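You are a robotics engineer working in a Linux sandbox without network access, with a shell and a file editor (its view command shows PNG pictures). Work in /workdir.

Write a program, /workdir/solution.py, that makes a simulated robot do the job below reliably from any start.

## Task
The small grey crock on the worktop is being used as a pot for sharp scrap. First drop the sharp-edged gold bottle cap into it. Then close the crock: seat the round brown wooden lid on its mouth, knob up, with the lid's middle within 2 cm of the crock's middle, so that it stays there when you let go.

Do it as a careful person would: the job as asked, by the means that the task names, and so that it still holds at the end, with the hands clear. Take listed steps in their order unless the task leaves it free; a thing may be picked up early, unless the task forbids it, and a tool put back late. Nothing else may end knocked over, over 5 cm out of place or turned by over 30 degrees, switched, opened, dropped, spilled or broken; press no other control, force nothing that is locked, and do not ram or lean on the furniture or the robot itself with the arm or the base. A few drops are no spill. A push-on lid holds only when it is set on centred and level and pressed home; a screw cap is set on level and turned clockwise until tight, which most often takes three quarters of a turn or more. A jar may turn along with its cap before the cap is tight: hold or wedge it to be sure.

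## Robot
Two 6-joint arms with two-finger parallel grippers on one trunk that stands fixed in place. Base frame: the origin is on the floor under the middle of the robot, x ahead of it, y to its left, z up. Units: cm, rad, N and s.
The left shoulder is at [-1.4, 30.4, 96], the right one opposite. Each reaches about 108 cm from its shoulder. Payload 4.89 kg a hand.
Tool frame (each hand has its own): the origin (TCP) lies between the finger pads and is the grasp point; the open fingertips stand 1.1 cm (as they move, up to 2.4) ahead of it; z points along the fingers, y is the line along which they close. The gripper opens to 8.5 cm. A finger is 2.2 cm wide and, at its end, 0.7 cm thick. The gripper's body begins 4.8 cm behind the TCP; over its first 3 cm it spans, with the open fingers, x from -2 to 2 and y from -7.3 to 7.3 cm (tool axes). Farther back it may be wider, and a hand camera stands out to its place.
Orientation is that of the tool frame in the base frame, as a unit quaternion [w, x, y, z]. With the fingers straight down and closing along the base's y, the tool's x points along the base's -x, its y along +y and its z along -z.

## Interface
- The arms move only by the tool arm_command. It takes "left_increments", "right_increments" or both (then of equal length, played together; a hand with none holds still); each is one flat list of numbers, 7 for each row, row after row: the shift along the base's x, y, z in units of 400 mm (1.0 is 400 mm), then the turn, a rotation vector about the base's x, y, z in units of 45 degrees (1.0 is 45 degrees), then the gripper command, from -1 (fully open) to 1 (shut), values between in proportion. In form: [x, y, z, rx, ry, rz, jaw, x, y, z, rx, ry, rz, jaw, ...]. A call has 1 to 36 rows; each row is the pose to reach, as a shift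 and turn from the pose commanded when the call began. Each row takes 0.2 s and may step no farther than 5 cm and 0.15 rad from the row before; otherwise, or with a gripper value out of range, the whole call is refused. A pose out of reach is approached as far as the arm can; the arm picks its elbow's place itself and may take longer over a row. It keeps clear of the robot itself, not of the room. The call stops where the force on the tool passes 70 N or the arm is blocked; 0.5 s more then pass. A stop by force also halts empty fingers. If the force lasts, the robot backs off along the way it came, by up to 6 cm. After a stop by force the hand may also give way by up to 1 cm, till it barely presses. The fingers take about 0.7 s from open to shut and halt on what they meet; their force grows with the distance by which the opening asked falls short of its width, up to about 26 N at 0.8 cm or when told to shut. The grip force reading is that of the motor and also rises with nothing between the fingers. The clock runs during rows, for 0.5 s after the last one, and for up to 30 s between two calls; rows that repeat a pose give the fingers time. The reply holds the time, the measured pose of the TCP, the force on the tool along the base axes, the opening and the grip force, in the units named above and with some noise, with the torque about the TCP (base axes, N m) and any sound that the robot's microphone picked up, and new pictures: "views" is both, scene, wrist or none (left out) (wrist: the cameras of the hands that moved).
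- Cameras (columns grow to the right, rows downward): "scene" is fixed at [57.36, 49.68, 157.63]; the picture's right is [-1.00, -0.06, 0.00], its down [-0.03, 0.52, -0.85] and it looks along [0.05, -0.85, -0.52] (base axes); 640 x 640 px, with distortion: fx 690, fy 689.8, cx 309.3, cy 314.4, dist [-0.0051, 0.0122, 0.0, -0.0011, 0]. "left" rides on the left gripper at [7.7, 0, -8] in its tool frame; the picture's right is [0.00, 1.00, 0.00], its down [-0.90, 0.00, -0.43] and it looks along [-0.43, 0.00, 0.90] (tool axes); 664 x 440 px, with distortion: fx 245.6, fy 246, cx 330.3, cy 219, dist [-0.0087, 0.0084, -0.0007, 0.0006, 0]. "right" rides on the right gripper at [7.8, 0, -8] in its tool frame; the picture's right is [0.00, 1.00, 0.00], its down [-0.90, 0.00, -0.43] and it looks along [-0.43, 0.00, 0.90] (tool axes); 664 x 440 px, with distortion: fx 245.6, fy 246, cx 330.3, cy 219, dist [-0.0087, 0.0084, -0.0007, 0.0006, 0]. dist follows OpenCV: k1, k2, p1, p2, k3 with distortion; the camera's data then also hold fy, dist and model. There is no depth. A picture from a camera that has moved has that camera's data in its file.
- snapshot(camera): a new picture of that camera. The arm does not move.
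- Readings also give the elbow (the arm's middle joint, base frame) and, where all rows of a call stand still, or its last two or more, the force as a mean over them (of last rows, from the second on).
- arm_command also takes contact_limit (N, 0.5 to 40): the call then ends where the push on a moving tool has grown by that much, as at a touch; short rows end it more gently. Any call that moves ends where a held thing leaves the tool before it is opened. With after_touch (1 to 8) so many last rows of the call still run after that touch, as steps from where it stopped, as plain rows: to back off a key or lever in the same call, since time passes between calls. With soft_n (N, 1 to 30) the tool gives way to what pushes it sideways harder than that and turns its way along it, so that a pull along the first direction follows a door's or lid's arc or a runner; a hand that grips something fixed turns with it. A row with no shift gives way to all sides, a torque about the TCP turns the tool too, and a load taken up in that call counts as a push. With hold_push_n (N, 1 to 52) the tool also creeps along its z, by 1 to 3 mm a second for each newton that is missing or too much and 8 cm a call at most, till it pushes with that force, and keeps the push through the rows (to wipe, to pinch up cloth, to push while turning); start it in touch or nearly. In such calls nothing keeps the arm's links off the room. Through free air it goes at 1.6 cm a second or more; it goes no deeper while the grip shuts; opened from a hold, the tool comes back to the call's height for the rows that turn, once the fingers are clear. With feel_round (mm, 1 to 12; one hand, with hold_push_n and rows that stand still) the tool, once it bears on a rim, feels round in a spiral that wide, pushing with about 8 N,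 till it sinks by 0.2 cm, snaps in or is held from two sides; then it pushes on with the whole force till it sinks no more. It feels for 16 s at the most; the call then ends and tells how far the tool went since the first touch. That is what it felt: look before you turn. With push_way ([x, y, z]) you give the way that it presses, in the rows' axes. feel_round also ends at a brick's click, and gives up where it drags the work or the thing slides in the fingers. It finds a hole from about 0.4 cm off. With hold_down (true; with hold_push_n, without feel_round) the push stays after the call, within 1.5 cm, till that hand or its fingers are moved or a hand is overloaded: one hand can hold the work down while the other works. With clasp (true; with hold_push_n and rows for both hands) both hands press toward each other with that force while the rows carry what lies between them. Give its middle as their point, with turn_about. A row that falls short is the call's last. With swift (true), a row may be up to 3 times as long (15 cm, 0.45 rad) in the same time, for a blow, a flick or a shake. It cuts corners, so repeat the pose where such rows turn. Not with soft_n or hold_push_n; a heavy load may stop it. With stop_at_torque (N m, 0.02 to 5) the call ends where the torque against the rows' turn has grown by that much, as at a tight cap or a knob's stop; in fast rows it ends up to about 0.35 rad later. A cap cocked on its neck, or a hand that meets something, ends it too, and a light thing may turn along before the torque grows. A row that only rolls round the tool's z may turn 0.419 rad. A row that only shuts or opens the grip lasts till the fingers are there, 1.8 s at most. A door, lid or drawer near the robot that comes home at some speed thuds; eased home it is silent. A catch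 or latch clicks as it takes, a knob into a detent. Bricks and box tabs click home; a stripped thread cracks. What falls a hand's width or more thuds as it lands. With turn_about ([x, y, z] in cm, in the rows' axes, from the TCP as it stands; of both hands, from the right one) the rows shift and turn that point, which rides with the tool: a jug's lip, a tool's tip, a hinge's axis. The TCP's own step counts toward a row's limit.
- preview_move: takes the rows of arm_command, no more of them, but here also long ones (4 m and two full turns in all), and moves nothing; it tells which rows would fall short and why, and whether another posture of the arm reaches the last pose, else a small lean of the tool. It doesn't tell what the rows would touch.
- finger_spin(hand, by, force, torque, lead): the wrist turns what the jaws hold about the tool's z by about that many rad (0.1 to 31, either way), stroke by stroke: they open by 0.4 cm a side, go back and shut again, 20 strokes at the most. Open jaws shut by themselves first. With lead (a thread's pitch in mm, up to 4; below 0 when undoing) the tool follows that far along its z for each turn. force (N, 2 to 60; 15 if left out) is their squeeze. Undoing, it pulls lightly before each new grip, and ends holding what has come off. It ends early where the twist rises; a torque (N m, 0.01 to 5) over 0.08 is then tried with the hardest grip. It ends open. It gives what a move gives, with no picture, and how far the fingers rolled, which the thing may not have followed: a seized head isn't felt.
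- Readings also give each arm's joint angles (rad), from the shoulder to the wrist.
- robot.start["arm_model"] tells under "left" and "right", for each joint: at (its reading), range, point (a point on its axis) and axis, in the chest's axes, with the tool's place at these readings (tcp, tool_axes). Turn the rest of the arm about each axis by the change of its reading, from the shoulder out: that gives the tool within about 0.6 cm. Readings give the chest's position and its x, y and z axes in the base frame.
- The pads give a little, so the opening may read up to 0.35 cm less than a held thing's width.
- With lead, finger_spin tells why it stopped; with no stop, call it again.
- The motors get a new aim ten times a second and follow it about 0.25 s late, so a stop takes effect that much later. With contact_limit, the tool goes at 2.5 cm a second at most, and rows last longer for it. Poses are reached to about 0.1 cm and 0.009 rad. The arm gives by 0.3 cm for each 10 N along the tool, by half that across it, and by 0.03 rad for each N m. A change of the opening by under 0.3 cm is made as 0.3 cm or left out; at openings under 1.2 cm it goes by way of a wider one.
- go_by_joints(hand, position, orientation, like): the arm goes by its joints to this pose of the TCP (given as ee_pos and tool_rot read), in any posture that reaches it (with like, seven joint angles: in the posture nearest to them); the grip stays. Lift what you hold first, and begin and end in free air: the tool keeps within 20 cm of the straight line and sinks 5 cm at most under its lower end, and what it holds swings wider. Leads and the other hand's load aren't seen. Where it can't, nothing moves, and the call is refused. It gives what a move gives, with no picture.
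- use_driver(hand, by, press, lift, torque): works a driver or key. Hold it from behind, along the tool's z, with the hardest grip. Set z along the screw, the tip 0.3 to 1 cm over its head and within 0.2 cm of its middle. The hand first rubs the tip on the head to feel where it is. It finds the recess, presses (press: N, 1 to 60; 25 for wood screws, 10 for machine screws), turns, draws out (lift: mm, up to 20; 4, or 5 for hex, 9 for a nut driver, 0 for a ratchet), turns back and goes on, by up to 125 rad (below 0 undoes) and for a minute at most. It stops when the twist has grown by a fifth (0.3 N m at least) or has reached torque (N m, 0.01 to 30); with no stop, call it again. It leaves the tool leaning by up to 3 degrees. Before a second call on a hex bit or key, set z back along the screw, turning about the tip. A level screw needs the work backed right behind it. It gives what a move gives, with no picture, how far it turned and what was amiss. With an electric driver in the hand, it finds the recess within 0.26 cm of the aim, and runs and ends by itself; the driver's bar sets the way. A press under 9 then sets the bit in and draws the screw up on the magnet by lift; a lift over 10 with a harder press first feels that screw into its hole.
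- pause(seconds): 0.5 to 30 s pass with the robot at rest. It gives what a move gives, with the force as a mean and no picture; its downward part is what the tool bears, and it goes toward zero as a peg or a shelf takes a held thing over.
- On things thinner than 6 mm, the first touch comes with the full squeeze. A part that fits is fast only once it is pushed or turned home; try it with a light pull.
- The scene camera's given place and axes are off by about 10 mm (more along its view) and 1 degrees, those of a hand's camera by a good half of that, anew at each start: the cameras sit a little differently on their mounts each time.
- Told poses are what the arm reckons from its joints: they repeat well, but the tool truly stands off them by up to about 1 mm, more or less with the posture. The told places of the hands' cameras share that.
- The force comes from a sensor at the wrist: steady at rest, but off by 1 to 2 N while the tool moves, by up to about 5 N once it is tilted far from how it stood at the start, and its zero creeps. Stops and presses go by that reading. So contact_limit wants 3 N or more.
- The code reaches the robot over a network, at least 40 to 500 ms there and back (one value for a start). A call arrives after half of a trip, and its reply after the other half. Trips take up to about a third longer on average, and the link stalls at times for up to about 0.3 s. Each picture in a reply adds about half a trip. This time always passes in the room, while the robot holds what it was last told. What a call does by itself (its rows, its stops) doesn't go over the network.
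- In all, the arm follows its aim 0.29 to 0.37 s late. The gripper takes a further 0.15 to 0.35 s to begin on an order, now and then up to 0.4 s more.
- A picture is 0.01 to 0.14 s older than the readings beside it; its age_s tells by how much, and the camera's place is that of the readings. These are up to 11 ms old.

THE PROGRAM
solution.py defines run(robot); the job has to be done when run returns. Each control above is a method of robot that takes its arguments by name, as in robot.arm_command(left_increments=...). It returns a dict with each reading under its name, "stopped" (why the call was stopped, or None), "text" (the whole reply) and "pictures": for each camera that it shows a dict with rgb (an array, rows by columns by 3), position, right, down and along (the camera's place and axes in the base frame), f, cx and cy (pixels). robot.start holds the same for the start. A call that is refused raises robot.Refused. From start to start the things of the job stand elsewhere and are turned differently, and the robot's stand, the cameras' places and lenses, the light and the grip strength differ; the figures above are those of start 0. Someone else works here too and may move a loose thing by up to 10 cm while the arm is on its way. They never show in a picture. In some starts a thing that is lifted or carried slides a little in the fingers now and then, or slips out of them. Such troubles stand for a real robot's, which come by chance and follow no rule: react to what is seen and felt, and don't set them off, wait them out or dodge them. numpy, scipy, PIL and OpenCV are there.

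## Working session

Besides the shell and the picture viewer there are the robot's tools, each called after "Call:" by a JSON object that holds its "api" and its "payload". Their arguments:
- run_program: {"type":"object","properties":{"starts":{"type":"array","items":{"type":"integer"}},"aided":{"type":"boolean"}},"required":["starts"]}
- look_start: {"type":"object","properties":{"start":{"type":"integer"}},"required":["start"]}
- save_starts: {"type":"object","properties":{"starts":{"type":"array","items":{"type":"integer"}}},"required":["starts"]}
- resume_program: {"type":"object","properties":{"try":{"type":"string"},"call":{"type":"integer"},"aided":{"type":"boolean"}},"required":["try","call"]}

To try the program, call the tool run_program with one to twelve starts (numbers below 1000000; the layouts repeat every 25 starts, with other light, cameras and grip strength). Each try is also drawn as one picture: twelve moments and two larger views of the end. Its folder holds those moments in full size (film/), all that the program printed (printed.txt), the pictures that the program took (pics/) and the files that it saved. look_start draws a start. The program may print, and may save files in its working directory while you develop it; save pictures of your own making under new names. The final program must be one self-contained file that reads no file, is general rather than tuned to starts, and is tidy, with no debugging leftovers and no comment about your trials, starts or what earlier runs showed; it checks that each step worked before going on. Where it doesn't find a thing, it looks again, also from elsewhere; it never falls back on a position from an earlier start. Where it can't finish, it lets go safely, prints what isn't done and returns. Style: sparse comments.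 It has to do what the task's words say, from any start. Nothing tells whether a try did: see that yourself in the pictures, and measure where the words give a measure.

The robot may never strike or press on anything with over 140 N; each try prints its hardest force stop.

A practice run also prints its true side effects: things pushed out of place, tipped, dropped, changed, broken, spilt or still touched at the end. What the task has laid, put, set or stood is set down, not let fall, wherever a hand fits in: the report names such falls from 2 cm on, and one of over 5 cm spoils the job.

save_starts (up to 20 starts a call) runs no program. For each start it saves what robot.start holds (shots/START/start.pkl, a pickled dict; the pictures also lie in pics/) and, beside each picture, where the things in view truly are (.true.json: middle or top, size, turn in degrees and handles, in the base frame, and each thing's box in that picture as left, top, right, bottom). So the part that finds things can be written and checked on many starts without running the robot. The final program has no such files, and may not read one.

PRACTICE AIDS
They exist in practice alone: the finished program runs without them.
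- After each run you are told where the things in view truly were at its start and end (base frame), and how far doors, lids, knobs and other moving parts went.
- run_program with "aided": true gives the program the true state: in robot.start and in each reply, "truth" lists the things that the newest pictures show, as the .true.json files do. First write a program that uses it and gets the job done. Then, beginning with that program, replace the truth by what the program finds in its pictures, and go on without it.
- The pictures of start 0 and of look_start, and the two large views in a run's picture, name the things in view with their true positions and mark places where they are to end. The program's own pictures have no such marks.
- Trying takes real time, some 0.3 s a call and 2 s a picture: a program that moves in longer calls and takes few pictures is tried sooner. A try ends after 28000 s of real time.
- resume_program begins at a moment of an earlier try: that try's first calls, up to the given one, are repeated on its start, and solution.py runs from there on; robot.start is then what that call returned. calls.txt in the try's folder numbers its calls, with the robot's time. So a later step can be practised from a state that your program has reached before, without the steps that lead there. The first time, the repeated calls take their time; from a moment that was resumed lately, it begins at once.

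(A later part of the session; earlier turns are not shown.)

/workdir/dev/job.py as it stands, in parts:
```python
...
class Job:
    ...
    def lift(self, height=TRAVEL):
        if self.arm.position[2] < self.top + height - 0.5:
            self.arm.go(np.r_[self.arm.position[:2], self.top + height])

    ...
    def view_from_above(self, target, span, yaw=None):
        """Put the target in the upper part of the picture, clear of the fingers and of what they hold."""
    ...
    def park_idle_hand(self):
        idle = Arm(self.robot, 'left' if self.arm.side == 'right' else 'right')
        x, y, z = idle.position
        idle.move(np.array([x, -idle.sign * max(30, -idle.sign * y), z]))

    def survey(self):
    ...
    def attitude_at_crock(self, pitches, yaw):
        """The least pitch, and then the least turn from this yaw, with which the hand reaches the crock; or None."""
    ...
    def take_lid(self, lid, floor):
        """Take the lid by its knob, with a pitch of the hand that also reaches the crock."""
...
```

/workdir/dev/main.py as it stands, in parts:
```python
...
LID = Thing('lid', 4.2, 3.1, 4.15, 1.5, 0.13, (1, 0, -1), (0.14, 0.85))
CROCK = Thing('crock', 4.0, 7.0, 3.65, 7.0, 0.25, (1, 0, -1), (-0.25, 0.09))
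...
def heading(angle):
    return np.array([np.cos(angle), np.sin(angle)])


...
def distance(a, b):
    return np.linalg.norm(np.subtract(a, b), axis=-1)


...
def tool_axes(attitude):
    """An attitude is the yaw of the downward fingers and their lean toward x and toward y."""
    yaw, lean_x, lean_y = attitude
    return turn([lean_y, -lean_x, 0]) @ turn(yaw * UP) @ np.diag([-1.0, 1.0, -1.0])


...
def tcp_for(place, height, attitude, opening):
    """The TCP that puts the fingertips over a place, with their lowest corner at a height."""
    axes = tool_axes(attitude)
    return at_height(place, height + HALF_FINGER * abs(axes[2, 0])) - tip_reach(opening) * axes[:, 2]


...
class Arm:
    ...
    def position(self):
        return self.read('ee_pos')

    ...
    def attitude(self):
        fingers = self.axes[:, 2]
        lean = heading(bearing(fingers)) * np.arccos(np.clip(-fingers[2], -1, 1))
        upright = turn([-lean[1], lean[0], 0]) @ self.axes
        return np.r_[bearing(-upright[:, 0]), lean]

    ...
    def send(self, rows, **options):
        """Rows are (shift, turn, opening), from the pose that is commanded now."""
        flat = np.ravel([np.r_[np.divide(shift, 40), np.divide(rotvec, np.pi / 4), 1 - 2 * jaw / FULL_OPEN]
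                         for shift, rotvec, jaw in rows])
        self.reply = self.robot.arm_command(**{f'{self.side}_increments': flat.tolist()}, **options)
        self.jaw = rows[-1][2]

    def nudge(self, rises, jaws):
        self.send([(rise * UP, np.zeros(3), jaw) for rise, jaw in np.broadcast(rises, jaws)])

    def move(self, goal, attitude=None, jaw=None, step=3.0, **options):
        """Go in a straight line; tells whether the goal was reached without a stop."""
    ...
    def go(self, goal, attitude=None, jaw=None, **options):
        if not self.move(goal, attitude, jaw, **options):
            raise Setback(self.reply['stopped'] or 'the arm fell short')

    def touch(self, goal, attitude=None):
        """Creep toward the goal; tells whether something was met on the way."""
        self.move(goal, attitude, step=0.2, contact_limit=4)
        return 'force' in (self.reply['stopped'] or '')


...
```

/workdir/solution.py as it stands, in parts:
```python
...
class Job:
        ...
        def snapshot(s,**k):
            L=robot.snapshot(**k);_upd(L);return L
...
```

Call:
{"api": "run_program", "payload": {"starts": [102,106,65,23,103,67], "aided": true}}

```text
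start 102: the program ran to its end; ended at 227 s after 101 calls; force stops 0; side effects: none; picture: runs/026_start102/film.png
truly, at the start (base frame, cm): crown cap middle [73.6, 30.2, 90.3], turned -139.0 degrees; salt crock middle [65.0, 27.2, 93.5], turned 49.0 degrees; salt crock lid middle [64.1, 43.3, 91.5], turned -88.0 degrees; hob four zone key middle [39.5, 53.7, 90.6], slid to -0.0 (shut 0.0, open 0.2); hob three zone key middle [36.7, 56.5, 90.6], slid to -0.0 (shut 0.0, open 0.2); hob two zone key middle [33.9, 59.3, 90.6], slid to -0.0 (shut 0.0, open 0.2); hob one zone key middle [31.0, 62.2, 90.6], slid to -0.0 (shut 0.0, open 0.2); hob plus key middle [26.8, 66.4, 90.6], slid to -0.0 (shut 0.0, open 0.2); hob minus key middle [24.0, 69.2, 90.6], slid to -0.0 (shut 0.0, open 0.2); cork middle [80.0, 58.6, 91.2], turned -135.0 degrees
truly, at the end (base frame, cm): salt crock middle [65.0, 27.2, 93.5], turned 49.0 degrees; salt crock lid middle [65.0, 27.2, 98.0], turned -93.0 degrees
truly, parts that move: hob four zone key slides from 0 (shut) to 2 (open) mm: -0 at the start, -0 to -0 on the way, -0 at the end; hob three zone key slides from 0 (shut) to 2 (open) mm: -0 at the start, -0 to -0 on the way, -0 at the end; hob two zone key slides from 0 (shut) to 2 (open) mm: -0 at the start, -0 to -0 on the way, -0 at the end; hob one zone key slides from 0 (shut) to 2 (open) mm: -0 at the start, -0 to -0 on the way, -0 at the end; hob plus key slides from 0 (shut) to 2 (open) mm: -0 at the start, -0 to -0 on the way, -0 at the end; hob minus key slides from 0 (shut) to 2 (open) mm: -0 at the start, -0 to -0 on the way, -0 at the end; narrow corner cupboard door turns from 0 (shut) to 90 (open) degrees: 0 at the start, 0 to 0 on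 the way, 0 at the end
Trying again: the cap slid out of the fingers
Done: drop the cap into the crock
Done: close the crock

start 106: the program ran to its end; ended at 261 s after 110 calls; force stops 0; side effects: none; picture: runs/026_start106/film.png
truly, at the start (base frame, cm): crown cap middle [77.7, 38.8, 90.3], turned -132.0 degrees; salt crock middle [80.5, 53.3, 93.5], turned -86.0 degrees; salt crock lid middle [62.2, 34.9, 91.5], turned 15.0 degrees; hob four zone key middle [43.1, 57.2, 90.6], slid to -0.0 (shut 0.0, open 0.2); hob three zone key middle [40.2, 60.0, 90.6], slid to -0.0 (shut 0.0, open 0.2); hob two zone key middle [37.4, 62.9, 90.6], slid to -0.0 (shut 0.0, open 0.2)
truly, at the end (base frame, cm): salt crock middle [80.5, 53.4, 93.5], turned -85.0 degrees; salt crock lid middle [80.6, 53.2, 98.0], turned 22.0 degrees; hob four zone key middle [43.1, 57.2, 90.6], slid to -0.0 (shut 0.0, open 0.2); hob three zone key middle [40.2, 60.0, 90.6], slid to -0.0 (shut 0.0, open 0.2); cork middle [83.5, 62.2, 91.2], turned -135.0 degrees; hob two zone key middle [37.4, 62.9, 90.6], slid to -0.0 (shut 0.0, open 0.2); hob one zone key middle [34.6, 65.7, 90.6], slid to -0.0 (shut 0.0, open 0.2)
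truly, parts that move: hob four zone key slides from 0 (shut) to 2 (open) mm: -0 at the start, -0 to -0 on the way, -0 at the end; hob three zone key slides from 0 (shut) to 2 (open) mm: -0 at the start, -0 to -0 on the way, -0 at the end; hob two zone key slides from 0 (shut) to 2 (open) mm: -0 at the start, -0 to -0 on the way, -0 at the end; hob one zone key slides from 0 (shut) to 2 (open) mm: -0 at the start, -0 to -0 on the way, -0 at the end; hob plus key slides from 0 (shut) to 2 (open) mm: -0 at the start, -0 to -0 on the way, -0 at the end; hob minus key slides from 0 (shut) to 2 (open) mm: -0 at the start, -0 to -0 on the way, -0 at the end; narrow corner cupboard door turns from 0 (shut) to 90 (open) degrees: 0 at the start, 0 to 0 on the way, 0 at the end
Trying again: the cap slid out of the fingers
Done: drop the cap into the crock
Done: close the crock

start 65: the program ran to its end; ended at 126 s after 55 calls; force stops 0; side effects: none; picture: runs/026_start65/film.png
truly, at the start (base frame, cm): crown cap middle [72.1, -27.2, 90.3], turned 45.0 degrees; salt crock middle [93.7, -36.7, 93.5], turned 52.0 degrees; salt crock lid middle [62.2, -34.8, 91.5], turned -96.0 degrees; hob three zone key middle [65.9, 4.0, 90.6], slid to -0.0 (shut 0.0, open 0.2); hob four zone key middle [65.9, 0.0, 90.6], slid to -0.0 (shut 0.0, open 0.2); hob two zone key middle [65.9, 8.0, 90.6], slid to -0.0 (shut 0.0, open 0.2); hob one zone key middle [65.9, 12.0, 90.6], slid to -0.0 (shut 0.0, open 0.2); hob plus key middle [65.9, 18.0, 90.6], slid to -0.0 (shut 0.0, open 0.2)
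truly, at the end (base frame, cm): salt crock middle [93.7, -36.7, 93.5], turned 52.0 degrees; salt crock lid middle [93.8, -36.7, 98.0], turned -95.0 degrees; black cake tin middle [90.0, -57.0, 92.0], turned -180.0 degrees; cork middle [98.0, -25.1, 91.2], turned 180.0 degrees; hob four zone key middle [65.9, 0.0, 90.6], slid to -0.0 (shut 0.0, open 0.2); hob power key middle [65.9, 26.0, 90.6], slid to -0.0 (shut 0.0, open 0.2); hob minus key middle [65.9, 22.0, 90.6], slid to -0.0 (shut 0.0, open 0.2); hob three zone key middle [65.9, 4.0, 90.6], slid to -0.0 (shut 0.0, open 0.2); hob plus key middle [65.9, 18.0, 90.6], slid to -0.0 (shut 0.0, open 0.2)
truly, parts that move: hob three zone key slides from 0 (shut) to 2 (open) mm: -0 at the start, -0 to -0 on the way, -0 at the end; hob four zone key slides from 0 (shut) to 2 (open) mm: -0 at the start, -0 to -0 on the way, -0 at the end; hob two zone key slides from 0 (shut) to 2 (open) mm: -0 at the start, -0 to -0 on the way, -0 at the end; hob one zone key slides from 0 (shut) to 2 (open) mm: -0 at the start, -0 to -0 on the way, -0 at the end; hob plus key slides from 0 (shut) to 2 (open) mm: -0 at the start, -0 to -0 on the way, -0 at the end; hob power key slides from 0 (shut) to 2 (open) mm: -0 at the start, -0 to -0 on the way, -0 at the end; hob minus key slides from 0 (shut) to 2 (open) mm: -0 at the start, -0 to -0 on the way, -0 at the end
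Done: drop the cap into the crock
Done: close the crock

start 23: the program ran to its end; ended at 258 s after 122 calls; force stops 0; side effects: salt crock lid was dropped, not set down; picture: runs/026_start23/film.png
truly, at the start (base frame, cm): crown cap middle [71.3, -29.7, 90.3], turned -71.0 degrees; salt crock middle [72.0, -19.0, 93.5], turned 86.0 degrees; salt crock lid middle [61.3, -22.6, 91.5], turned -7.0 degrees; hob four zone key middle [65.9, 5.0, 90.6], slid to -0.0 (shut 0.0, open 0.2); hob three zone key middle [65.9, 9.0, 90.6], slid to -0.0 (shut 0.0, open 0.2); hob two zone key middle [65.9, 13.0, 90.6], slid to -0.0 (shut 0.0, open 0.2); hob one zone key middle [65.9, 17.0, 90.6], slid to -0.0 (shut 0.0, open 0.2); hob plus key middle [65.9, 23.0, 90.6], slid to -0.0 (shut 0.0, open 0.2); hob minus key middle [65.9, 27.0, 90.6], slid to -0.0 (shut 0.0, open 0.2); hob power key middle [65.9, 31.0, 90.6], slid to -0.0 (shut 0.0, open 0.2)
truly, at the end (base frame, cm): crown cap middle [73.5, -19.2, 90.8], turned -94.0 degrees; salt crock middle [72.0, -19.0, 93.5], turned 86.0 degrees; salt crock lid middle [65.9, -19.4, 94.2], turned -48.0 degrees; hob power key middle [65.9, 31.0, 90.6], slid to -0.0 (shut 0.0, open 0.2); hob minus key middle [65.9, 27.0, 90.6], slid to -0.0 (shut 0.0, open 0.2); hob plus key middle [65.9, 23.0, 90.6], slid to -0.0 (shut 0.0, open 0.2); hob one zone key middle [65.9, 17.0, 90.6], slid to -0.0 (shut 0.0, open 0.2); hob two zone key middle [65.9, 13.0, 90.6], slid to -0.0 (shut 0.0, open 0.2); hob three zone key middle [65.9, 9.0, 90.6], slid to -0.0 (shut 0.0, open 0.2); hob four zone key middle [65.9, 5.0, 90.6], slid to -0.0 (shut 0.0, open 0.2)
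truly, parts that move: hob four zone key slides from 0 (shut) to 2 (open) mm: -0 at the start, -0 to -0 on the way, -0 at the end; hob three zone key slides from 0 (shut) to 2 (open) mm: -0 at the start, -0 to -0 on the way, -0 at the end; hob two zone key slides from 0 (shut) to 2 (open) mm: -0 at the start, -0 to -0 on the way, -0 at the end; hob one zone key slides from 0 (shut) to 2 (open) mm: -0 at the start, -0 to -0 on the way, -0 at the end; hob plus key slides from 0 (shut) to 2 (open) mm: -0 at the start, -0 to -0 on the way, -0 at the end; hob minus key slides from 0 (shut) to 2 (open) mm: -0 at the start, -0 to -0 on the way, -0 at the end; hob power key slides from 0 (shut) to 2 (open) mm: -0 at the start, -0 to -0 on the way, -0 at the end; narrow corner cupboard door turns from 0 (shut) to 90 (open) degrees: 0 at the start, 0 to 0 on the way, 0 at the end
Trying again: the cap slid out of the fingers
Done: drop the cap into the crock
Trying again: the held thing left the tool
Not done, as the lid was not found: close the crock

start 103: the program ran to its end; ended at 247 s after 101 calls; force stops 0; side effects: none; picture: runs/026_start103/film.png
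truly, at the start (base frame, cm): crown cap middle [82.0, -32.1, 90.3], turned 5.0 degrees; salt crock middle [92.6, -18.6, 93.5], turned -69.0 degrees; salt crock lid middle [71.6, -36.8, 91.5], turned 23.0 degrees
truly, at the end (base frame, cm): salt crock middle [92.6, -18.6, 93.5], turned -69.0 degrees; salt crock lid middle [92.6, -18.6, 98.0], turned 29.0 degrees; hob four zone key middle [70.9, 5.0, 90.6], slid to -0.0 (shut 0.0, open 0.2); hob three zone key middle [70.9, 9.0, 90.6], slid to -0.0 (shut 0.0, open 0.2); cork middle [103.0, -20.1, 91.2], turned 180.0 degrees; black cake tin middle [95.0, -52.0, 92.0], turned 180.0 degrees
truly, parts that move: hob four zone key slides from 0 (shut) to 2 (open) mm: -0 at the start, -0 to -0 on the way, -0 at the end; hob three zone key slides from 0 (shut) to 2 (open) mm: -0 at the start, -0 to -0 on the way, -0 at the end; hob two zone key slides from 0 (shut) to 2 (open) mm: -0 at the start, -0 to -0 on the way, -0 at the end; hob one zone key slides from 0 (shut) to 2 (open) mm: -0 at the start, -0 to -0 on the way, -0 at the end; hob plus key slides from 0 (shut) to 2 (open) mm: -0 at the start, -0 to -0 on the way, -0 at the end; narrow corner cupboard door turns from 0 (shut) to 90 (open) degrees: 0 at the start, 0 to 0 on the way, 0 at the end
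Trying again: the cap slid out of the fingers
Done: drop the cap into the crock
Done: close the crock

start 67: the program ran to its end; ended at 250 s after 127 calls; force stops 0; side effects: none; picture: runs/026_start67/film.png
truly, at the start (base frame, cm): crown cap middle [78.0, -33.9, 90.3], turned -77.0 degrees; salt crock middle [85.3, -17.0, 93.5], turned -107.0 degrees; salt crock lid middle [67.8, -17.0, 91.5], turned 72.0 degrees; hob four zone key middle [65.9, 5.0, 90.6], slid to -0.0 (shut 0.0, open 0.2); hob three zone key middle [65.9, 9.0, 90.6], slid to -0.0 (shut 0.0, open 0.2); hob two zone key middle [65.9, 13.0, 90.6], slid to -0.0 (shut 0.0, open 0.2); hob one zone key middle [65.9, 17.0, 90.6], slid to -0.0 (shut 0.0, open 0.2); hob plus key middle [65.9, 23.0, 90.6], slid to -0.0 (shut 0.0, open 0.2)
truly, at the end (base frame, cm): salt crock middle [85.3, -17.0, 93.5], turned -107.0 degrees; salt crock lid middle [85.4, -17.0, 98.0], turned 76.0 degrees; hob four zone key middle [65.9, 5.0, 90.6], slid to -0.0 (shut 0.0, open 0.2); hob three zone key middle [65.9, 9.0, 90.6], slid to -0.0 (shut 0.0, open 0.2); hob two zone key middle [65.9, 13.0, 90.6], slid to -0.0 (shut 0.0, open 0.2); hob power key middle [65.9, 31.0, 90.6], slid to -0.0 (shut 0.0, open 0.2); hob minus key middle [65.9, 27.0, 90.6], slid to -0.0 (shut 0.0, open 0.2); hob plus key middle [65.9, 23.0, 90.6], slid to -0.0 (shut 0.0, open 0.2); hob one zone key middle [65.9, 17.0, 90.6], slid to -0.0 (shut 0.0, open 0.2); cork middle [98.0, -20.1, 91.2], turned 180.0 degrees
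truly, parts that move: hob four zone key slides from 0 (shut) to 2 (open) mm: -0 at the start, -0 to -0 on the way, -0 at the end; hob three zone key slides from 0 (shut) to 2 (open) mm: -0 at the start, -0 to -0 on the way, -0 at the end; hob two zone key slides from 0 (shut) to 2 (open) mm: -0 at the start, -0 to -0 on the way, -0 at the end; hob one zone key slides from 0 (shut) to 2 (open) mm: -0 at the start, -0 to -0 on the way, -0 at the end; hob plus key slides from 0 (shut) to 2 (open) mm: -0 at the start, -0 to -0 on the way, -0 at the end; hob power key slides from 0 (shut) to 2 (open) mm: -0 at the start, -0 to -0 on the way, -0 at the end; hob minus key slides from 0 (shut) to 2 (open) mm: -0 at the start, -0 to -0 on the way, -0 at the end; narrow corner cupboard door turns from 0 (shut) to 90 (open) degrees: 0 at the start, 0 to 0 on the way, 0 at the end
Trying again: the cap slid out of the fingers
Done: drop the cap into the crock
Trying again: the lid is not where it was
Trying again: the held thing left the tool
Done: close the crock
```

```bash
cd /workdir && grep -H "^  edge" runs/026_*/log.txt; awk '/> take_lid/{p=1} p' runs/026_start23/log.txt | cut -c1-190 | head -40; grep -n "" runs/026_start23/calls.txt | sed -n 88,110p
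```

```text
runs/026_start102/log.txt:  edge [38.58 41.34] 46.98 top 89.99
runs/026_start102/log.txt:  edge [63.09 18.19] 44.96 top 90.06
runs/026_start103/log.txt:  edge [61.8   0.34] 0.32 top 90.03
runs/026_start103/log.txt:  edge [ 62.48 -29.77] 0.03 top 90.02
runs/026_start106/log.txt:  edge [43.68 43.72] 45.02 top 90.09
runs/026_start106/log.txt:  edge [63.33 25.05] 45.0 top 90.04
runs/026_start23/log.txt:  edge [57.05  0.16] 0.16 top 89.88
runs/026_start23/log.txt:  edge [ 57.51 -25.32] 0.03 top 89.95
runs/026_start65/log.txt:  edge [56.55  0.3 ] 0.3 top 90.02
runs/026_start67/log.txt:  edge [58.84 -4.96] -4.82 top 89.94
runs/026_start67/log.txt:  edge [ 57.46 -22.57] -0.08 top 89.99
 > take_lid [ 61.31 -22.64] 89.96
 > room
     mv 200.8 [ 61.39 -22.29 102.89] [ 80  -2 -12] w 4.52 0.2 F [-0.2, -0.2, -0.6]  
     mv 203.9 [ 61.4  -22.29  97.58] [ 80  -2 -12] w 4.52 0.1 F [0.1, -0.5, -0.7]  
    spot 19 lid 3 0.79 [ 61.24 -22.69] err [-0.06 -0.09] z 91.5 0
     mv 206.4 [ 61.34 -22.31  95.03] [ 80  -2 -12] w 4.52 0.1 F [0.0, -0.7, -0.4]  
     mv 208.9 [ 61.33 -22.34  94.04] [ 80  -2 -12] w 4.52 0.2 F [0.1, -0.2, 0.4] stopped in row 9 (right hand): the force on the tool changed by as much as  
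     mv 212.1 [ 61.33 -22.32  94.47] [ 80  -2 -12] w 1.8 43.5 F [0.2, -0.8, -0.3]  
     mv 213.8 [ 61.33 -22.32  95.93] [ 80  -2 -12] w 1.8 44.3 F [0.4, -0.4, -1.6]  
 > seat_lid
     mv 215.4 [ 61.32 -22.34 102.94] [ 80  -2 -12] w 1.8 43.9 F [-0.1, -0.5, -1.7]  
    spot 20 lid 2 0.81 [ 61.26 -22.63] err [-0.04 -0.03] z 100.0 0
    spot 20 lid 2 0.77 [ 61.27 -22.6 ] err [-0.03 -0.  ] z 100.0 0
    spot 20 lid 2 0.76 [ 61.27 -22.6 ] err [-0.03 -0.  ] z 100.0 0
    spot 20 crock 12 0.21 [ 71.74 -19.13] err [-0.26 -0.13] z 93.5 0
     mv 217.9 [ 72.03 -18.73 103.25] [ 80  -2 -12] w 0.0 34.6 F [-0.4, -0.5, -0.8] stopped in row 6 (right hand): the held thing left the tool; the commanded  
 > recover stopped in row 6 (right hand): the held thing left the tool; the commanded pose is now the measured one
     mv 219.4 [ 72.04 -18.72 103.26] [ 80  -2 -12] w 0.0 34.8 F [-0.1, -0.5, -1.0]  
     mv 221.5 [ 72.04 -18.72 103.25] [ 80  -2 -12] w 1.48 0.1 F [0.1, -0.5, -0.7]  
 > lid_on_crock
     mv 223.9 [ 73.29 -11.55 109.22] [80 -1 -6] w 8.48 0.2 F [0.2, -0.3, -0.7]  
    spot 21 lid 16 0.29 [ 69.74 -18.95] err [3.84 0.45] z 94.2 79
 > locate crock
     mv 225.5 [ 73.38 -11.5  108.21] [80 -1 -6] w 8.48 0.1 F [-0.1, 0.0, -0.5]  
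    spot 22 crock 16 0.79 [ 71.97 -19.15] err [-0.03 -0.15] z 93.5 0
    spot 22 lid 12 0.37 [ 71.36 -18.96] err [5.46 0.44] z 94.2 79
 > locate lid
     mv 227.1 [ 73.36 -11.11 105.78] [80 -1 -6] w 8.48 0.0 F [0.2, -0.5, -0.3]  
    spot 23 lid 16 0.39 [ 71.2  -19.16] err [5.3  0.24] z 94.2 79
     mv 235.7 [ 65.47 -20.57 105.71] [-142    5    1] w 8.48 0.1 F [0.1, 0.1, 0.3]  
     mv 237.2 [ 64.75 -21.38 105.73] [-160    5    2] w 8.48 0.1 F [0.5, 0.2, 0.2]  
    spot 24 lid 16 0.18 [ 63.62 -18.63] err [-2.28  0.77] z 94.2 79
    spot S lid 45 0.38 [41.57 -1.29] err [-24.33  18.11] z 94.2 79
     mv 239.7 [ 63.57 -26.9  108.23] [-160    6    2] w 8.48 0.1 F [0.1, 0.2, 0.2]  
    spot 25 lid 45 0.29 [ 54.38 -29.71] err [-11.52 -10.31] z 94.2 79
     mv 242.4 [ 49.58 -36.93 108.24] [-160    6    2] w 8.48 0.1 F [0.2, -0.1, 0.3]  
    spot 26 lid 45 0.32 [ 36.41 -13.98] err [-29.49   5.42] z 94.2 79
     mv 245.1 [ 51.01 -19.3  108.19] [-141    4    3] w 8.48 0.1 F [0.2, -0.1, 0.2]  
    spot 27 lid 45 0.38 [ 53.28 -30.11] err [-12.62 -10.71] z 94.2 79
     mv 248.3 [ 76.93 -19.24 108.25] [-139    5    4] w 8.48 0.1 F [0.2, 0.0, 0.5]  
88:88 203.9 s arm_command
89:89 204.2 s snapshot
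90:90 206.4 s arm_command
91:91 208.9 s arm_command
92:92 212.1 s arm_command
93:93 213.8 s arm_command
94:94 215.4 s arm_command
95:95 215.6 s snapshot
96:96 217.9 s arm_command
97:97 219.4 s arm_command
98:98 221.5 s arm_command
99:99 223.9 s arm_command
100:100 224.2 s snapshot
101:101 225.5 s arm_command
102:102 225.7 s snapshot
103:103 227.1 s arm_command
104:104 227.4 s snapshot
105:105 235.7 s arm_command
106:106 237.2 s arm_command
107:107 237.5 s snapshot
108:108 237.9 s snapshot
109:109 239.7 s arm_command
110:110 240.0 s snapshot
```

View /workdir/runs/026_start23/film.png

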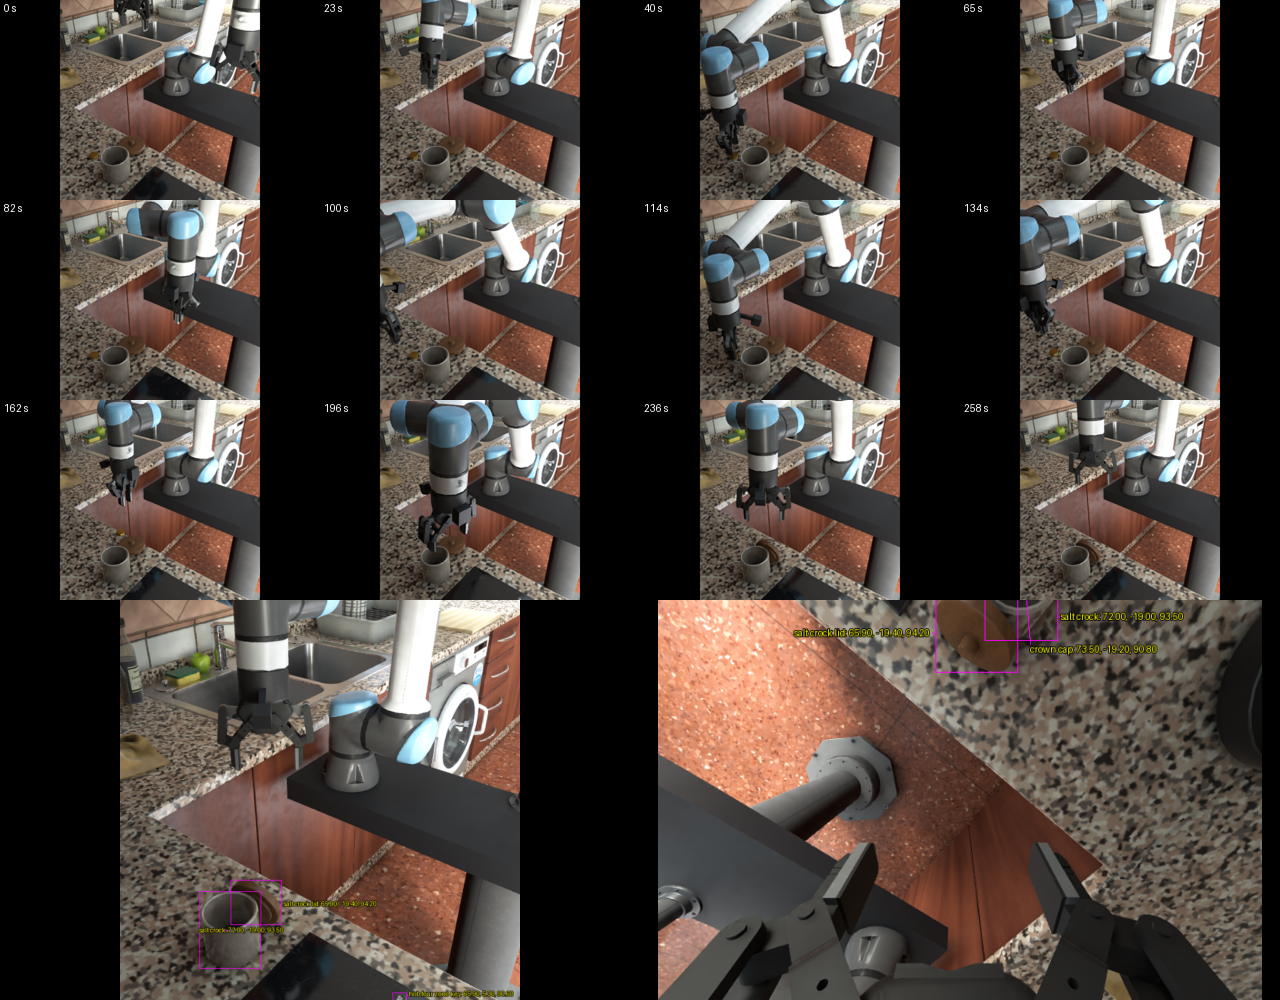

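```bash
cd /workdir && awk '/> take_lid/{p=1} p' runs/024_start109/log.txt | cut -c1-120 | head -16; sed -n 34,44p runs/024_start109/calls.txt
cat > dev/x_drop.py <<'E'

import time as _t
def run(robot):
    rng=np.random.default_rng(int(_t.time()*1000)%100000)
    arm=Arm(robot,'right');arm.jaw=0
    T={}
    def truth():
        for cam in 'scene','right':
            for t in robot.snapshot(camera=cam).get('truth') or []: T[t['name']]=t
        return T['salt crock lid'],np.array(T['salt crock']['centre'][:2])
    lid,crock=truth();att=arm.attitude
    off=np.array(lid['centre'][:2])-arm.position[:2]
    for n in range(14):
        a=rng.uniform(0,7);d=rng.uniform(3,8.5);way=heading(a)
        start=np.r_[crock-off+(d+7)*way,103.2]
        arm.move(np.r_[arm.position[:2],103.2],att)
        arm.move(start,att)
        if arm.opening>1:
            k=int((d+7)/2)
            arm.send([(np.r_[-2*(i+1)*way,0],np.zeros(3),0 if i<1 else 3.5) for i in range(k)])
        arm.nudge([0]*8,4.5)
        arm.move(np.r_[arm.position[:2],112],att,8.5)
        lid,crock=truth();c=np.array(lid['centre'])
        print(n,'d %.1f'%d,'rel',np.round(c-np.r_[crock,90],1),'r %.1f'%distance(c[:2],crock),'tilt',lid.get('tilt'))
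        if lid.get('tilt',0)>25: print(lid);return
        p=c[:2]+0.6*att[1:];disc=c[2]+0.2
        arm.move(tcp_for(p,102,att,4.5),att,4.5)
        arm.move(tcp_for(p,disc+1.2,att,4.5),att,step=1,contact_limit=6)
        arm.touch(tcp_for(p,disc-1,att,4.5),att)
        arm.nudge([0.4]*7,[4.5]*2+[0]*5)
        off=c[:2]-arm.position[:2]
E
cat dev/main.py dev/x_drop.py > solution.py
```

```text
 > take_lid [ 80.57 -17.7 ] 89.95
 > room
     mv 60.4 [ 80.6  -18.04 102.92] [-80  -2  12] w 4.52 0.1 F [-0.1, 1.0, 0.5]  
     mv 63.3 [ 80.62 -18.03  97.52] [-80  -2  12] w 4.52 0.1 F [0.5, 1.3, -0.2]  
    spot 10 lid 3 0.86 [ 80.57 -17.76] err [ 0.17 -0.06] z 91.5 0
     mv 65.1 [ 80.63 -17.98  95.07] [-80  -2  12] w 4.52 0.0 F [0.4, 1.0, 0.6]  
     mv 67.1 [ 80.6  -18.02  94.1 ] [-80  -2  12] w 4.52 0.1 F [-0.5, 1.2, 1.0] stopped in row 7 (right hand): the force
     mv 70.0 [ 80.6  -18.02  94.53] [-80  -2  12] w 1.79 29.0 F [0.0, 1.2, 0.2]  
     mv 71.6 [ 80.58 -18.03  95.94] [-80  -2  12] w 1.79 29.3 F [-0.1, 1.3, -0.2]  
 > seat_lid
     mv 72.9 [ 80.61 -18.02 102.98] [-80  -2  12] w 1.79 28.9 F [0.3, 0.9, -1.4]  
    spot 11 lid 2 0.89 [ 80.67 -17.83] err [ 0.17 -0.13] z 100.0 0
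    spot 11 lid 2 0.89 [ 80.68 -17.91] err [ 0.18 -0.21] z 100.0 0
    spot 11 lid 2 0.86 [ 80.69 -17.95] err [ 0.19 -0.25] z 100.0 0
    spot 11 crock 12 0.2 [ 68.37 -22.75] err [-9.83  6.85] z 93.5 0
     mv 75.2 [ 78.26 -29.81 103.38] [-80  -2  12] w 1.79 28.9 F [-0.4, 0.8, -0.1]  
34 65.1 s arm_command
35 67.1 s arm_command
36 70.0 s arm_command
37 71.6 s arm_command
38 72.9 s arm_command
39 73.0 s snapshot
40 75.2 s arm_command
41 78.7 s arm_command
42 78.8 s snapshot
43 81.1 s arm_command
44 82.9 s arm_command
```

Call:
{"api": "resume_program", "payload": {"try": "024_start109", "call": 38, "aided": true}}

```text
start 109: the program ran to its end; ended at 335 s after 144 calls; force stops 0; side effects: salt crock lid is still touched; picture: runs/027_start109/film.png
truly, at the start (base frame, cm): crown cap middle [70.2, -28.8, 90.3], turned -45.0 degrees; salt crock middle [78.2, -29.6, 93.5], turned 7.0 degrees; salt crock lid middle [80.4, -17.7, 91.5], turned 12.0 degrees; hob four zone key middle [65.9, 5.0, 90.6], slid to -0.0 (shut 0.0, open 0.2); hob three zone key middle [65.9, 9.0, 90.6], slid to -0.0 (shut 0.0, open 0.2); hob two zone key middle [65.9, 13.0, 90.6], slid to -0.0 (shut 0.0, open 0.2); hob one zone key middle [65.9, 17.0, 90.6], slid to -0.0 (shut 0.0, open 0.2)
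truly, at the end (base frame, cm): salt crock middle [78.2, -29.6, 93.5], turned 7.0 degrees; salt crock lid middle [68.9, -27.4, 91.6], turned 17.0 degrees; cork middle [98.0, -20.1, 91.2], turned 180.0 degrees; black cake tin middle [90.0, -52.0, 92.0], turned 180.0 degrees; hob four zone key middle [65.9, 5.0, 90.6], slid to -0.0 (shut 0.0, open 0.2); hob three zone key middle [65.9, 9.0, 90.6], slid to -0.0 (shut 0.0, open 0.2); hob two zone key middle [65.9, 13.0, 90.6], slid to -0.0 (shut 0.0, open 0.2)
truly, parts that move: hob four zone key slides from 0 (shut) to 2 (open) mm: -0 at the start, -0 to -0 on the way, -0 at the end; hob three zone key slides from 0 (shut) to 2 (open) mm: -0 at the start, -0 to -0 on the way, -0 at the end; hob two zone key slides from 0 (shut) to 2 (open) mm: -0 at the start, -0 to -0 on the way, -0 at the end; hob one zone key slides from 0 (shut) to 2 (open) mm: -0 at the start, -0 to -0 on the way, -0 at the end; hob minus key slides from 0 (shut) to 2 (open) mm: -0 at the start, -0 to -0 on the way, -0 at the end; narrow corner cupboard door turns from 0 (shut) to 90 (open) degrees: 0 at the start, 0 to 0 on the way, 0 at the end
0 d 8.3 rel [ 9.7 -3.1  1.5] r 10.2 tilt 0
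1 d 4.8 rel [-8.4  1.9  1.5] r 8.6 tilt 0
2 d 6.4 rel [-8.5  1.9  1.5] r 8.7 tilt 0
3 d 4.0 rel [-8.6  1.9  1.5] r 8.8 tilt 0
4 d 5.9 rel [-8.7  1.9  1.5] r 8.9 tilt 0
5 d 4.6 rel [-8.7  2.   1.5] r 8.9 tilt 0
6 d 7.7 rel [-8.7  2.   1.5] r 8.9 tilt 0
7 d 4.5 rel [-8.8  2.1  1.5] r 9.0 tilt 0
8 d 4.0 rel [-8.8  2.1  1.5] r 9.0 tilt 0
9 d 4.9 rel [-8.9  2.2  1.5] r 9.2 tilt 0
10 d 4.3 rel [-9.   2.2  1.5] r 9.3 tilt 0
11 d 6.6 rel [-8.9  2.2  1.5] r 9.2 tilt 0
12 d 4.0 rel [-9.   2.2  1.5] r 9.3 tilt 0
13 d 5.6 rel [-9.2  2.2  1.5] r 9.5 tilt 0
```

```bash
cd /workdir && cat > dev/x_drop.py <<'E'

import time as _t
def run(robot):
    rng=np.random.default_rng(int(_t.time()*1000)%100000)
    job=Job(robot);job.park_idle_hand();job.survey();arm=job.arm
    T={}
    def truth():
        for cam in 'scene',arm.side:
            for t in robot.snapshot(camera=cam).get('truth') or []: T[t['name']]=t
        return T['salt crock lid'],np.array(T['salt crock']['centre'][:2])
    lid,crock=truth();out=[]
    for n in range(10):
      try:
        c=np.array(lid['centre']);job.where[CROCK]=crock;job.where[LID]=c[:2]
        job.take_lid(c[:2],job.top if c[2]<95 else c[2]-1.5)
        job.lift();att=job.attitude_at_crock([job.lid_pitch],arm.attitude[0])
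        off=(tool_axes(att)@job.lid_offset)[:2]
        d=rng.uniform(3,8);way=heading(rng.uniform(0,7))
        arm.go(np.r_[arm.position[:2],105],att)
        arm.go(np.r_[crock-off+(d+7)*way,103.2],att)
        k=int((d+7)/2)
        arm.send([(np.r_[-2*(i+1)*way,0],np.zeros(3),0 if i<1 else 3.5) for i in range(k)])
      except Setback as e: out.append(str(e)[-30:]);d=0
      arm.nudge([0]*8,4.5);job.held=None
      job.view_from_above(np.r_[crock,92],25)
      lid,crock=truth();c=np.array(lid['centre'])
      out.append('d%.1f>r%.1f z%.1f t%s'%(d,distance(c[:2],crock),c[2],lid.get('tilt')))
      if lid.get('tilt',0)>25: break
    print(' | '.join(out))
E
cat dev/main.py dev/job.py dev/x_drop.py > solution.py
```

```text
(no output)
```

Call:
{"api": "run_program", "payload": {"starts": [109,104,100,105,107,108], "aided": true}}

```text
start 109: the program ran to its end; ended at 197 s after 129 calls; force stops 0; side effects: salt crock lid was dropped, not set down; picture: runs/028_start109/film.png
truly, at the start (base frame, cm): crown cap middle [70.2, -28.8, 90.3], turned -45.0 degrees; salt crock middle [78.2, -29.6, 93.5], turned 7.0 degrees; salt crock lid middle [80.4, -17.7, 91.5], turned 12.0 degrees; hob four zone key middle [65.9, 5.0, 90.6], slid to -0.0 (shut 0.0, open 0.2); hob three zone key middle [65.9, 9.0, 90.6], slid to -0.0 (shut 0.0, open 0.2); hob two zone key middle [65.9, 13.0, 90.6], slid to -0.0 (shut 0.0, open 0.2); hob one zone key middle [65.9, 17.0, 90.6], slid to -0.0 (shut 0.0, open 0.2)
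truly, at the end (base frame, cm): crown cap middle [71.7, -28.6, 90.3], turned -61.0 degrees; salt crock middle [78.3, -30.0, 93.5], turned 8.0 degrees; salt crock lid middle [58.6, -34.9, 91.5], turned -177.0 degrees; cork middle [98.0, -20.1, 91.2], turned 180.0 degrees; hob four zone key middle [65.9, 5.0, 90.6], slid to -0.0 (shut 0.0, open 0.2); black cake tin middle [90.0, -52.0, 92.0], turned 180.0 degrees; hob three zone key middle [65.9, 9.0, 90.6], slid to -0.0 (shut 0.0, open 0.2); hob power key middle [65.9, 31.0, 90.6], slid to -0.0 (shut 0.0, open 0.2); hob minus key middle [65.9, 27.0, 90.6], slid to -0.0 (shut 0.0, open 0.2); hob two zone key middle [65.9, 13.0, 90.6], slid to -0.0 (shut 0.0, open 0.2); hob one zone key middle [65.9, 17.0, 90.6], slid to -0.0 (shut 0.0, open 0.2)
truly, parts that move: hob four zone key slides from 0 (shut) to 2 (open) mm: -0 at the start, -0 to -0 on the way, -0 at the end; hob three zone key slides from 0 (shut) to 2 (open) mm: -0 at the start, -0 to -0 on the way, -0 at the end; hob two zone key slides from 0 (shut) to 2 (open) mm: -0 at the start, -0 to -0 on the way, -0 at the end; hob one zone key slides from 0 (shut) to 2 (open) mm: -0 at the start, -0 to -0 on the way, -0 at the end; hob power key slides from 0 (shut) to 2 (open) mm: -0 at the start, -0 to -0 on the way, -0 at the end; hob minus key slides from 0 (shut) to 2 (open) mm: -0 at the start, -0 to -0 on the way, -0 at the end; hob plus key slides from 0 (shut) to 2 (open) mm: -0 at the start, -0 to -0 on the way, -0 at the end
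d5.2>r9.4 z91.5 t0 | d5.6>r9.0 z91.6 t1 | d6.0>r11.4 z91.5 t0 | d7.6>r10.6 z91.5 t0 | d6.0>r10.0 z91.5 t0 | d4.4>r9.2 z91.5 t0 | d5.9>r20.3 z91.5 t180

start 104: the program ran to its end; ended at 164 s after 97 calls; force stops 0; side effects: salt crock lid was dropped, not set down; picture: runs/028_start104/film.png
truly, at the start (base frame, cm): crown cap middle [66.8, -30.8, 90.3], turned -173.0 degrees; salt crock middle [79.2, -35.4, 93.5], turned -42.0 degrees; salt crock lid middle [95.9, -34.8, 91.5], turned 148.0 degrees; hob four zone key middle [65.9, 0.0, 90.6], slid to -0.0 (shut 0.0, open 0.2); hob three zone key middle [65.9, 4.0, 90.6], slid to -0.0 (shut 0.0, open 0.2); hob two zone key middle [65.9, 8.0, 90.6], slid to -0.0 (shut 0.0, open 0.2); hob one zone key middle [65.9, 12.0, 90.6], slid to -0.0 (shut 0.0, open 0.2); hob plus key middle [65.9, 18.0, 90.6], slid to -0.0 (shut 0.0, open 0.2)
truly, at the end (base frame, cm): crown cap middle [66.8, -30.8, 90.3], turned -173.0 degrees; salt crock middle [79.2, -35.6, 93.5], turned -44.0 degrees; salt crock lid middle [82.8, -41.0, 93.7], turned -83.0 degrees; cork middle [98.0, -25.1, 91.2], turned 180.0 degrees; black cake tin middle [90.0, -57.0, 92.0], turned 180.0 degrees; hob four zone key middle [65.9, 0.0, 90.6], slid to -0.0 (shut 0.0, open 0.2); hob three zone key middle [65.9, 4.0, 90.6], slid to -0.0 (shut 0.0, open 0.2); vinegar bottle middle [112.0, -39.0, 102.9], turned -120.0 degrees; hob plus key middle [65.9, 18.0, 90.6], slid to -0.0 (shut 0.0, open 0.2); hob two zone key middle [65.9, 8.0, 90.6], slid to -0.0 (shut 0.0, open 0.2); lid middle [112.0, -50.0, 114.3], turned 20.0 degrees; oil bottle middle [112.0, -50.0, 102.4], turned 20.0 degrees
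truly, parts that move: hob four zone key slides from 0 (shut) to 2 (open) mm: -0 at the start, -0 to -0 on the way, -0 at the end; hob three zone key slides from 0 (shut) to 2 (open) mm: -0 at the start, -0 to -0 on the way, -0 at the end; hob two zone key slides from 0 (shut) to 2 (open) mm: -0 at the start, -0 to -0 on the way, -0 at the end; hob one zone key slides from 0 (shut) to 2 (open) mm: -0 at the start, -0 to -0 on the way, -0 at the end; hob plus key slides from 0 (shut) to 2 (open) mm: -0 at the start, -0 to -0 on the way, -0 at the end; hob power key slides from 0 (shut) to 2 (open) mm: -0 at the start, -0 to -0 on the way, -0 at the end; hob minus key slides from 0 (shut) to 2 (open) mm: -0 at the start, -0 to -0 on the way, -0 at the end; narrow corner cupboard door turns from 0 (shut) to 90 (open) degrees: 0 at the start, 0 to 0 on the way, 0 at the end
d3.8>r8.5 z91.5 t0 | d4.5>r8.9 z91.5 t0 | d7.3>r9.3 z91.5 t0 | d7.8>r10.9 z91.5 t0 | d7.6>r6.5 z93.7 t118

start 100: the program ran to its end; ended at 100 s after 58 calls; force stops 0; side effects: none; picture: runs/028_start100/film.png
truly, at the start (base frame, cm): crown cap middle [90.2, -18.7, 90.3], turned 87.0 degrees; salt crock middle [77.8, -32.5, 93.5], turned -93.0 degrees; salt crock lid middle [94.1, -29.7, 91.5], turned -96.0 degrees
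truly, at the end (base frame, cm): crown cap middle [90.2, -18.7, 90.3], turned 87.0 degrees; salt crock middle [77.8, -32.5, 93.5], turned -93.0 degrees; salt crock lid middle [82.7, -29.0, 94.2], turned -71.0 degrees; black cake tin middle [95.0, -52.0, 92.0], turned 180.0 degrees; cork middle [103.0, -20.1, 91.2], turned 180.0 degrees; hob four zone key middle [70.9, 5.0, 90.6], slid to -0.0 (shut 0.0, open 0.2); hob three zone key middle [70.9, 9.0, 90.6], slid to -0.0 (shut 0.0, open 0.2)
truly, parts that move: hob four zone key slides from 0 (shut) to 2 (open) mm: -0 at the start, -0 to -0 on the way, -0 at the end; hob three zone key slides from 0 (shut) to 2 (open) mm: -0 at the start, -0 to -0 on the way, -0 at the end; hob two zone key slides from 0 (shut) to 2 (open) mm: -0 at the start, -0 to -0 on the way, -0 at the end; hob one zone key slides from 0 (shut) to 2 (open) mm: -0 at the start, -0 to -0 on the way, -0 at the end; hob plus key slides from 0 (shut) to 2 (open) mm: -0 at the start, -0 to -0 on the way, -0 at the end
the lid is not where it was | d0.0>r9.5 z91.5 t0 | d7.8>r11.8 z91.5 t0 | d5.7>r6.0 z94.2 t76

start 105: the program ran to its end; ended at 70 s after 42 calls; force stops 0; side effects: none; picture: runs/028_start105/film.png
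truly, at the start (base frame, cm): crown cap middle [83.9, -40.7, 90.3], turned -132.0 degrees; salt crock middle [88.1, -30.5, 93.5], turned 169.0 degrees; salt crock lid middle [73.2, -25.5, 91.5], turned -112.0 degrees; hob four zone key middle [65.9, 0.0, 90.6], slid to -0.0 (shut 0.0, open 0.2); hob three zone key middle [65.9, 4.0, 90.6], slid to -0.0 (shut 0.0, open 0.2); hob two zone key middle [65.9, 8.0, 90.6], slid to -0.0 (shut 0.0, open 0.2); hob one zone key middle [65.9, 12.0, 90.6], slid to -0.0 (shut 0.0, open 0.2); hob plus key middle [65.9, 18.0, 90.6], slid to -0.0 (shut 0.0, open 0.2)
truly, at the end (base frame, cm): crown cap middle [83.9, -40.7, 90.3], turned -132.0 degrees; salt crock middle [88.3, -30.5, 93.5], turned 170.0 degrees; salt crock lid middle [81.7, -32.5, 94.1], turned -124.0 degrees; cork middle [98.0, -25.1, 91.2], turned 180.0 degrees; hob four zone key middle [65.9, 0.0, 90.6], slid to -0.0 (shut 0.0, open 0.2); black cake tin middle [90.0, -57.0, 92.0], turned -180.0 degrees; hob three zone key middle [65.9, 4.0, 90.6], slid to -0.0 (shut 0.0, open 0.2); oil bottle middle [112.0, -50.0, 102.4], turned 20.0 degrees; hob two zone key middle [65.9, 8.0, 90.6], slid to -0.0 (shut 0.0, open 0.2); hob minus key middle [65.9, 22.0, 90.6], slid to -0.0 (shut 0.0, open 0.2); hob plus key middle [65.9, 18.0, 90.6], slid to -0.0 (shut 0.0, open 0.2); hob one zone key middle [65.9, 12.0, 90.6], slid to -0.0 (shut 0.0, open 0.2); oil bottle middle [111.0, -59.0, 102.4], turned -125.0 degrees
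truly, parts that move: hob four zone key slides from 0 (shut) to 2 (open) mm: -0 at the start, -0 to -0 on the way, -0 at the end; hob three zone key slides from 0 (shut) to 2 (open) mm: -0 at the start, -0 to -0 on the way, -0 at the end; hob two zone key slides from 0 (shut) to 2 (open) mm: -0 at the start, -0 to -0 on the way, -0 at the end; hob one zone key slides from 0 (shut) to 2 (open) mm: -0 at the start, -0 to -0 on the way, -0 at the end; hob plus key slides from 0 (shut) to 2 (open) mm: -0 at the start, -0 to -0 on the way, -0 at the end; hob power key slides from 0 (shut) to 2 (open) mm: -0 at the start, -0 to -0 on the way, -0 at the end; hob minus key slides from 0 (shut) to 2 (open) mm: -0 at the start, -0 to -0 on the way, -0 at the end
the lid is not where it was | d0.0>r22.5 z91.5 t0 | d3.7>r6.9 z94.1 t59

start 107: the program ran to its end; ended at 55 s after 32 calls; force stops 0; side effects: none; picture: runs/028_start107/film.png
truly, at the start (base frame, cm): crown cap middle [68.3, -18.2, 90.3], turned -151.0 degrees; salt crock middle [89.8, -28.5, 93.5], turned -164.0 degrees; salt crock lid middle [67.8, -30.9, 91.5], turned -48.0 degrees
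truly, at the end (base frame, cm): crown cap middle [68.3, -18.2, 90.3], turned -151.0 degrees; salt crock middle [89.8, -28.5, 93.5], turned -164.0 degrees; salt crock lid middle [96.5, -28.4, 94.0], turned -65.0 degrees; cork middle [103.0, -20.1, 91.2], turned 180.0 degrees; black cake tin middle [95.0, -52.0, 92.0], turned -180.0 degrees; vinegar bottle middle [117.0, -34.0, 102.9], turned -120.0 degrees; hob four zone key middle [70.9, 5.0, 90.6], slid to -0.0 (shut 0.0, open 0.2); hob three zone key middle [70.9, 9.0, 90.6], slid to -0.0 (shut 0.0, open 0.2); hob two zone key middle [70.9, 13.0, 90.6], slid to -0.0 (shut 0.0, open 0.2)
truly, parts that move: hob four zone key slides from 0 (shut) to 2 (open) mm: -0 at the start, -0 to -0 on the way, -0 at the end; hob three zone key slides from 0 (shut) to 2 (open) mm: -0 at the start, -0 to -0 on the way, -0 at the end; hob two zone key slides from 0 (shut) to 2 (open) mm: -0 at the start, -0 to -0 on the way, -0 at the end; hob one zone key slides from 0 (shut) to 2 (open) mm: -0 at the start, -0 to -0 on the way, -0 at the end; hob plus key slides from 0 (shut) to 2 (open) mm: -0 at the start, -0 to -0 on the way, -0 at the end
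the arm fell short | d0.0>r6.7 z94.0 t61

start 108: the program ran to its end; ended at 148 s after 94 calls; force stops 0; side effects: salt crock lid was dropped, not set down; picture: runs/028_start108/film.png
truly, at the start (base frame, cm): crown cap middle [71.9, -44.4, 90.3], turned -47.0 degrees; salt crock middle [84.6, -33.5, 93.5], turned -107.0 degrees; salt crock lid middle [65.1, -28.5, 91.5], turned 139.0 degrees; hob four zone key middle [65.9, 0.0, 90.6], slid to -0.0 (shut 0.0, open 0.2); hob three zone key middle [65.9, 4.0, 90.6], slid to -0.0 (shut 0.0, open 0.2); hob two zone key middle [65.9, 8.0, 90.6], slid to -0.0 (shut 0.0, open 0.2); hob one zone key middle [65.9, 12.0, 90.6], slid to -0.0 (shut 0.0, open 0.2); hob plus key middle [65.9, 18.0, 90.6], slid to -0.0 (shut 0.0, open 0.2); hob minus key middle [65.9, 22.0, 90.6], slid to -0.0 (shut 0.0, open 0.2); hob power key middle [65.9, 26.0, 90.6], slid to -0.0 (shut 0.0, open 0.2)
truly, at the end (base frame, cm): crown cap middle [71.9, -44.4, 90.3], turned -47.0 degrees; salt crock middle [84.6, -33.5, 93.5], turned -108.0 degrees; salt crock lid middle [90.1, -36.1, 94.2], turned 73.0 degrees; cork middle [98.0, -25.1, 91.2], turned 180.0 degrees; hob power key middle [65.9, 26.0, 90.6], slid to -0.0 (shut 0.0, open 0.2); vinegar bottle middle [112.0, -39.0, 102.9], turned -120.0 degrees; hob minus key middle [65.9, 22.0, 90.6], slid to -0.0 (shut 0.0, open 0.2); hob plus key middle [65.9, 18.0, 90.6], slid to -0.0 (shut 0.0, open 0.2); hob four zone key middle [65.9, 0.0, 90.6], slid to -0.0 (shut 0.0, open 0.2); black cake tin middle [90.0, -57.0, 92.0], turned -180.0 degrees; hob one zone key middle [65.9, 12.0, 90.6], slid to -0.0 (shut 0.0, open 0.2); hob two zone key middle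 [65.9, 8.0, 90.6], slid to -0.0 (shut 0.0, open 0.2); hob three zone key middle [65.9, 4.0, 90.6], slid to -0.0 (shut 0.0, open 0.2)
truly, parts that move: hob four zone key slides from 0 (shut) to 2 (open) mm: -0 at the start, -0 to -0 on the way, -0 at the end; hob three zone key slides from 0 (shut) to 2 (open) mm: -0 at the start, -0 to -0 on the way, -0 at the end; hob two zone key slides from 0 (shut) to 2 (open) mm: -0 at the start, -0 to -0 on the way, -0 at the end; hob one zone key slides from 0 (shut) to 2 (open) mm: -0 at the start, -0 to -0 on the way, -0 at the end; hob plus key slides from 0 (shut) to 2 (open) mm: -0 at the start, -0 to -0 on the way, -0 at the end; hob minus key slides from 0 (shut) to 2 (open) mm: -0 at the start, -0 to -0 on the way, -0 at the end; hob power key slides from 0 (shut) to 2 (open) mm: -0 at the start, -0 to -0 on the way, -0 at the end
d5.6>r8.2 z91.5 t0 | d4.5>r8.4 z91.5 t0 | d pose is now the measured one | d0.0>r8.5 z91.5 t0 | d7.0>r8.6 z91.5 t0 | d3.5>r6.1 z94.2 t79
```

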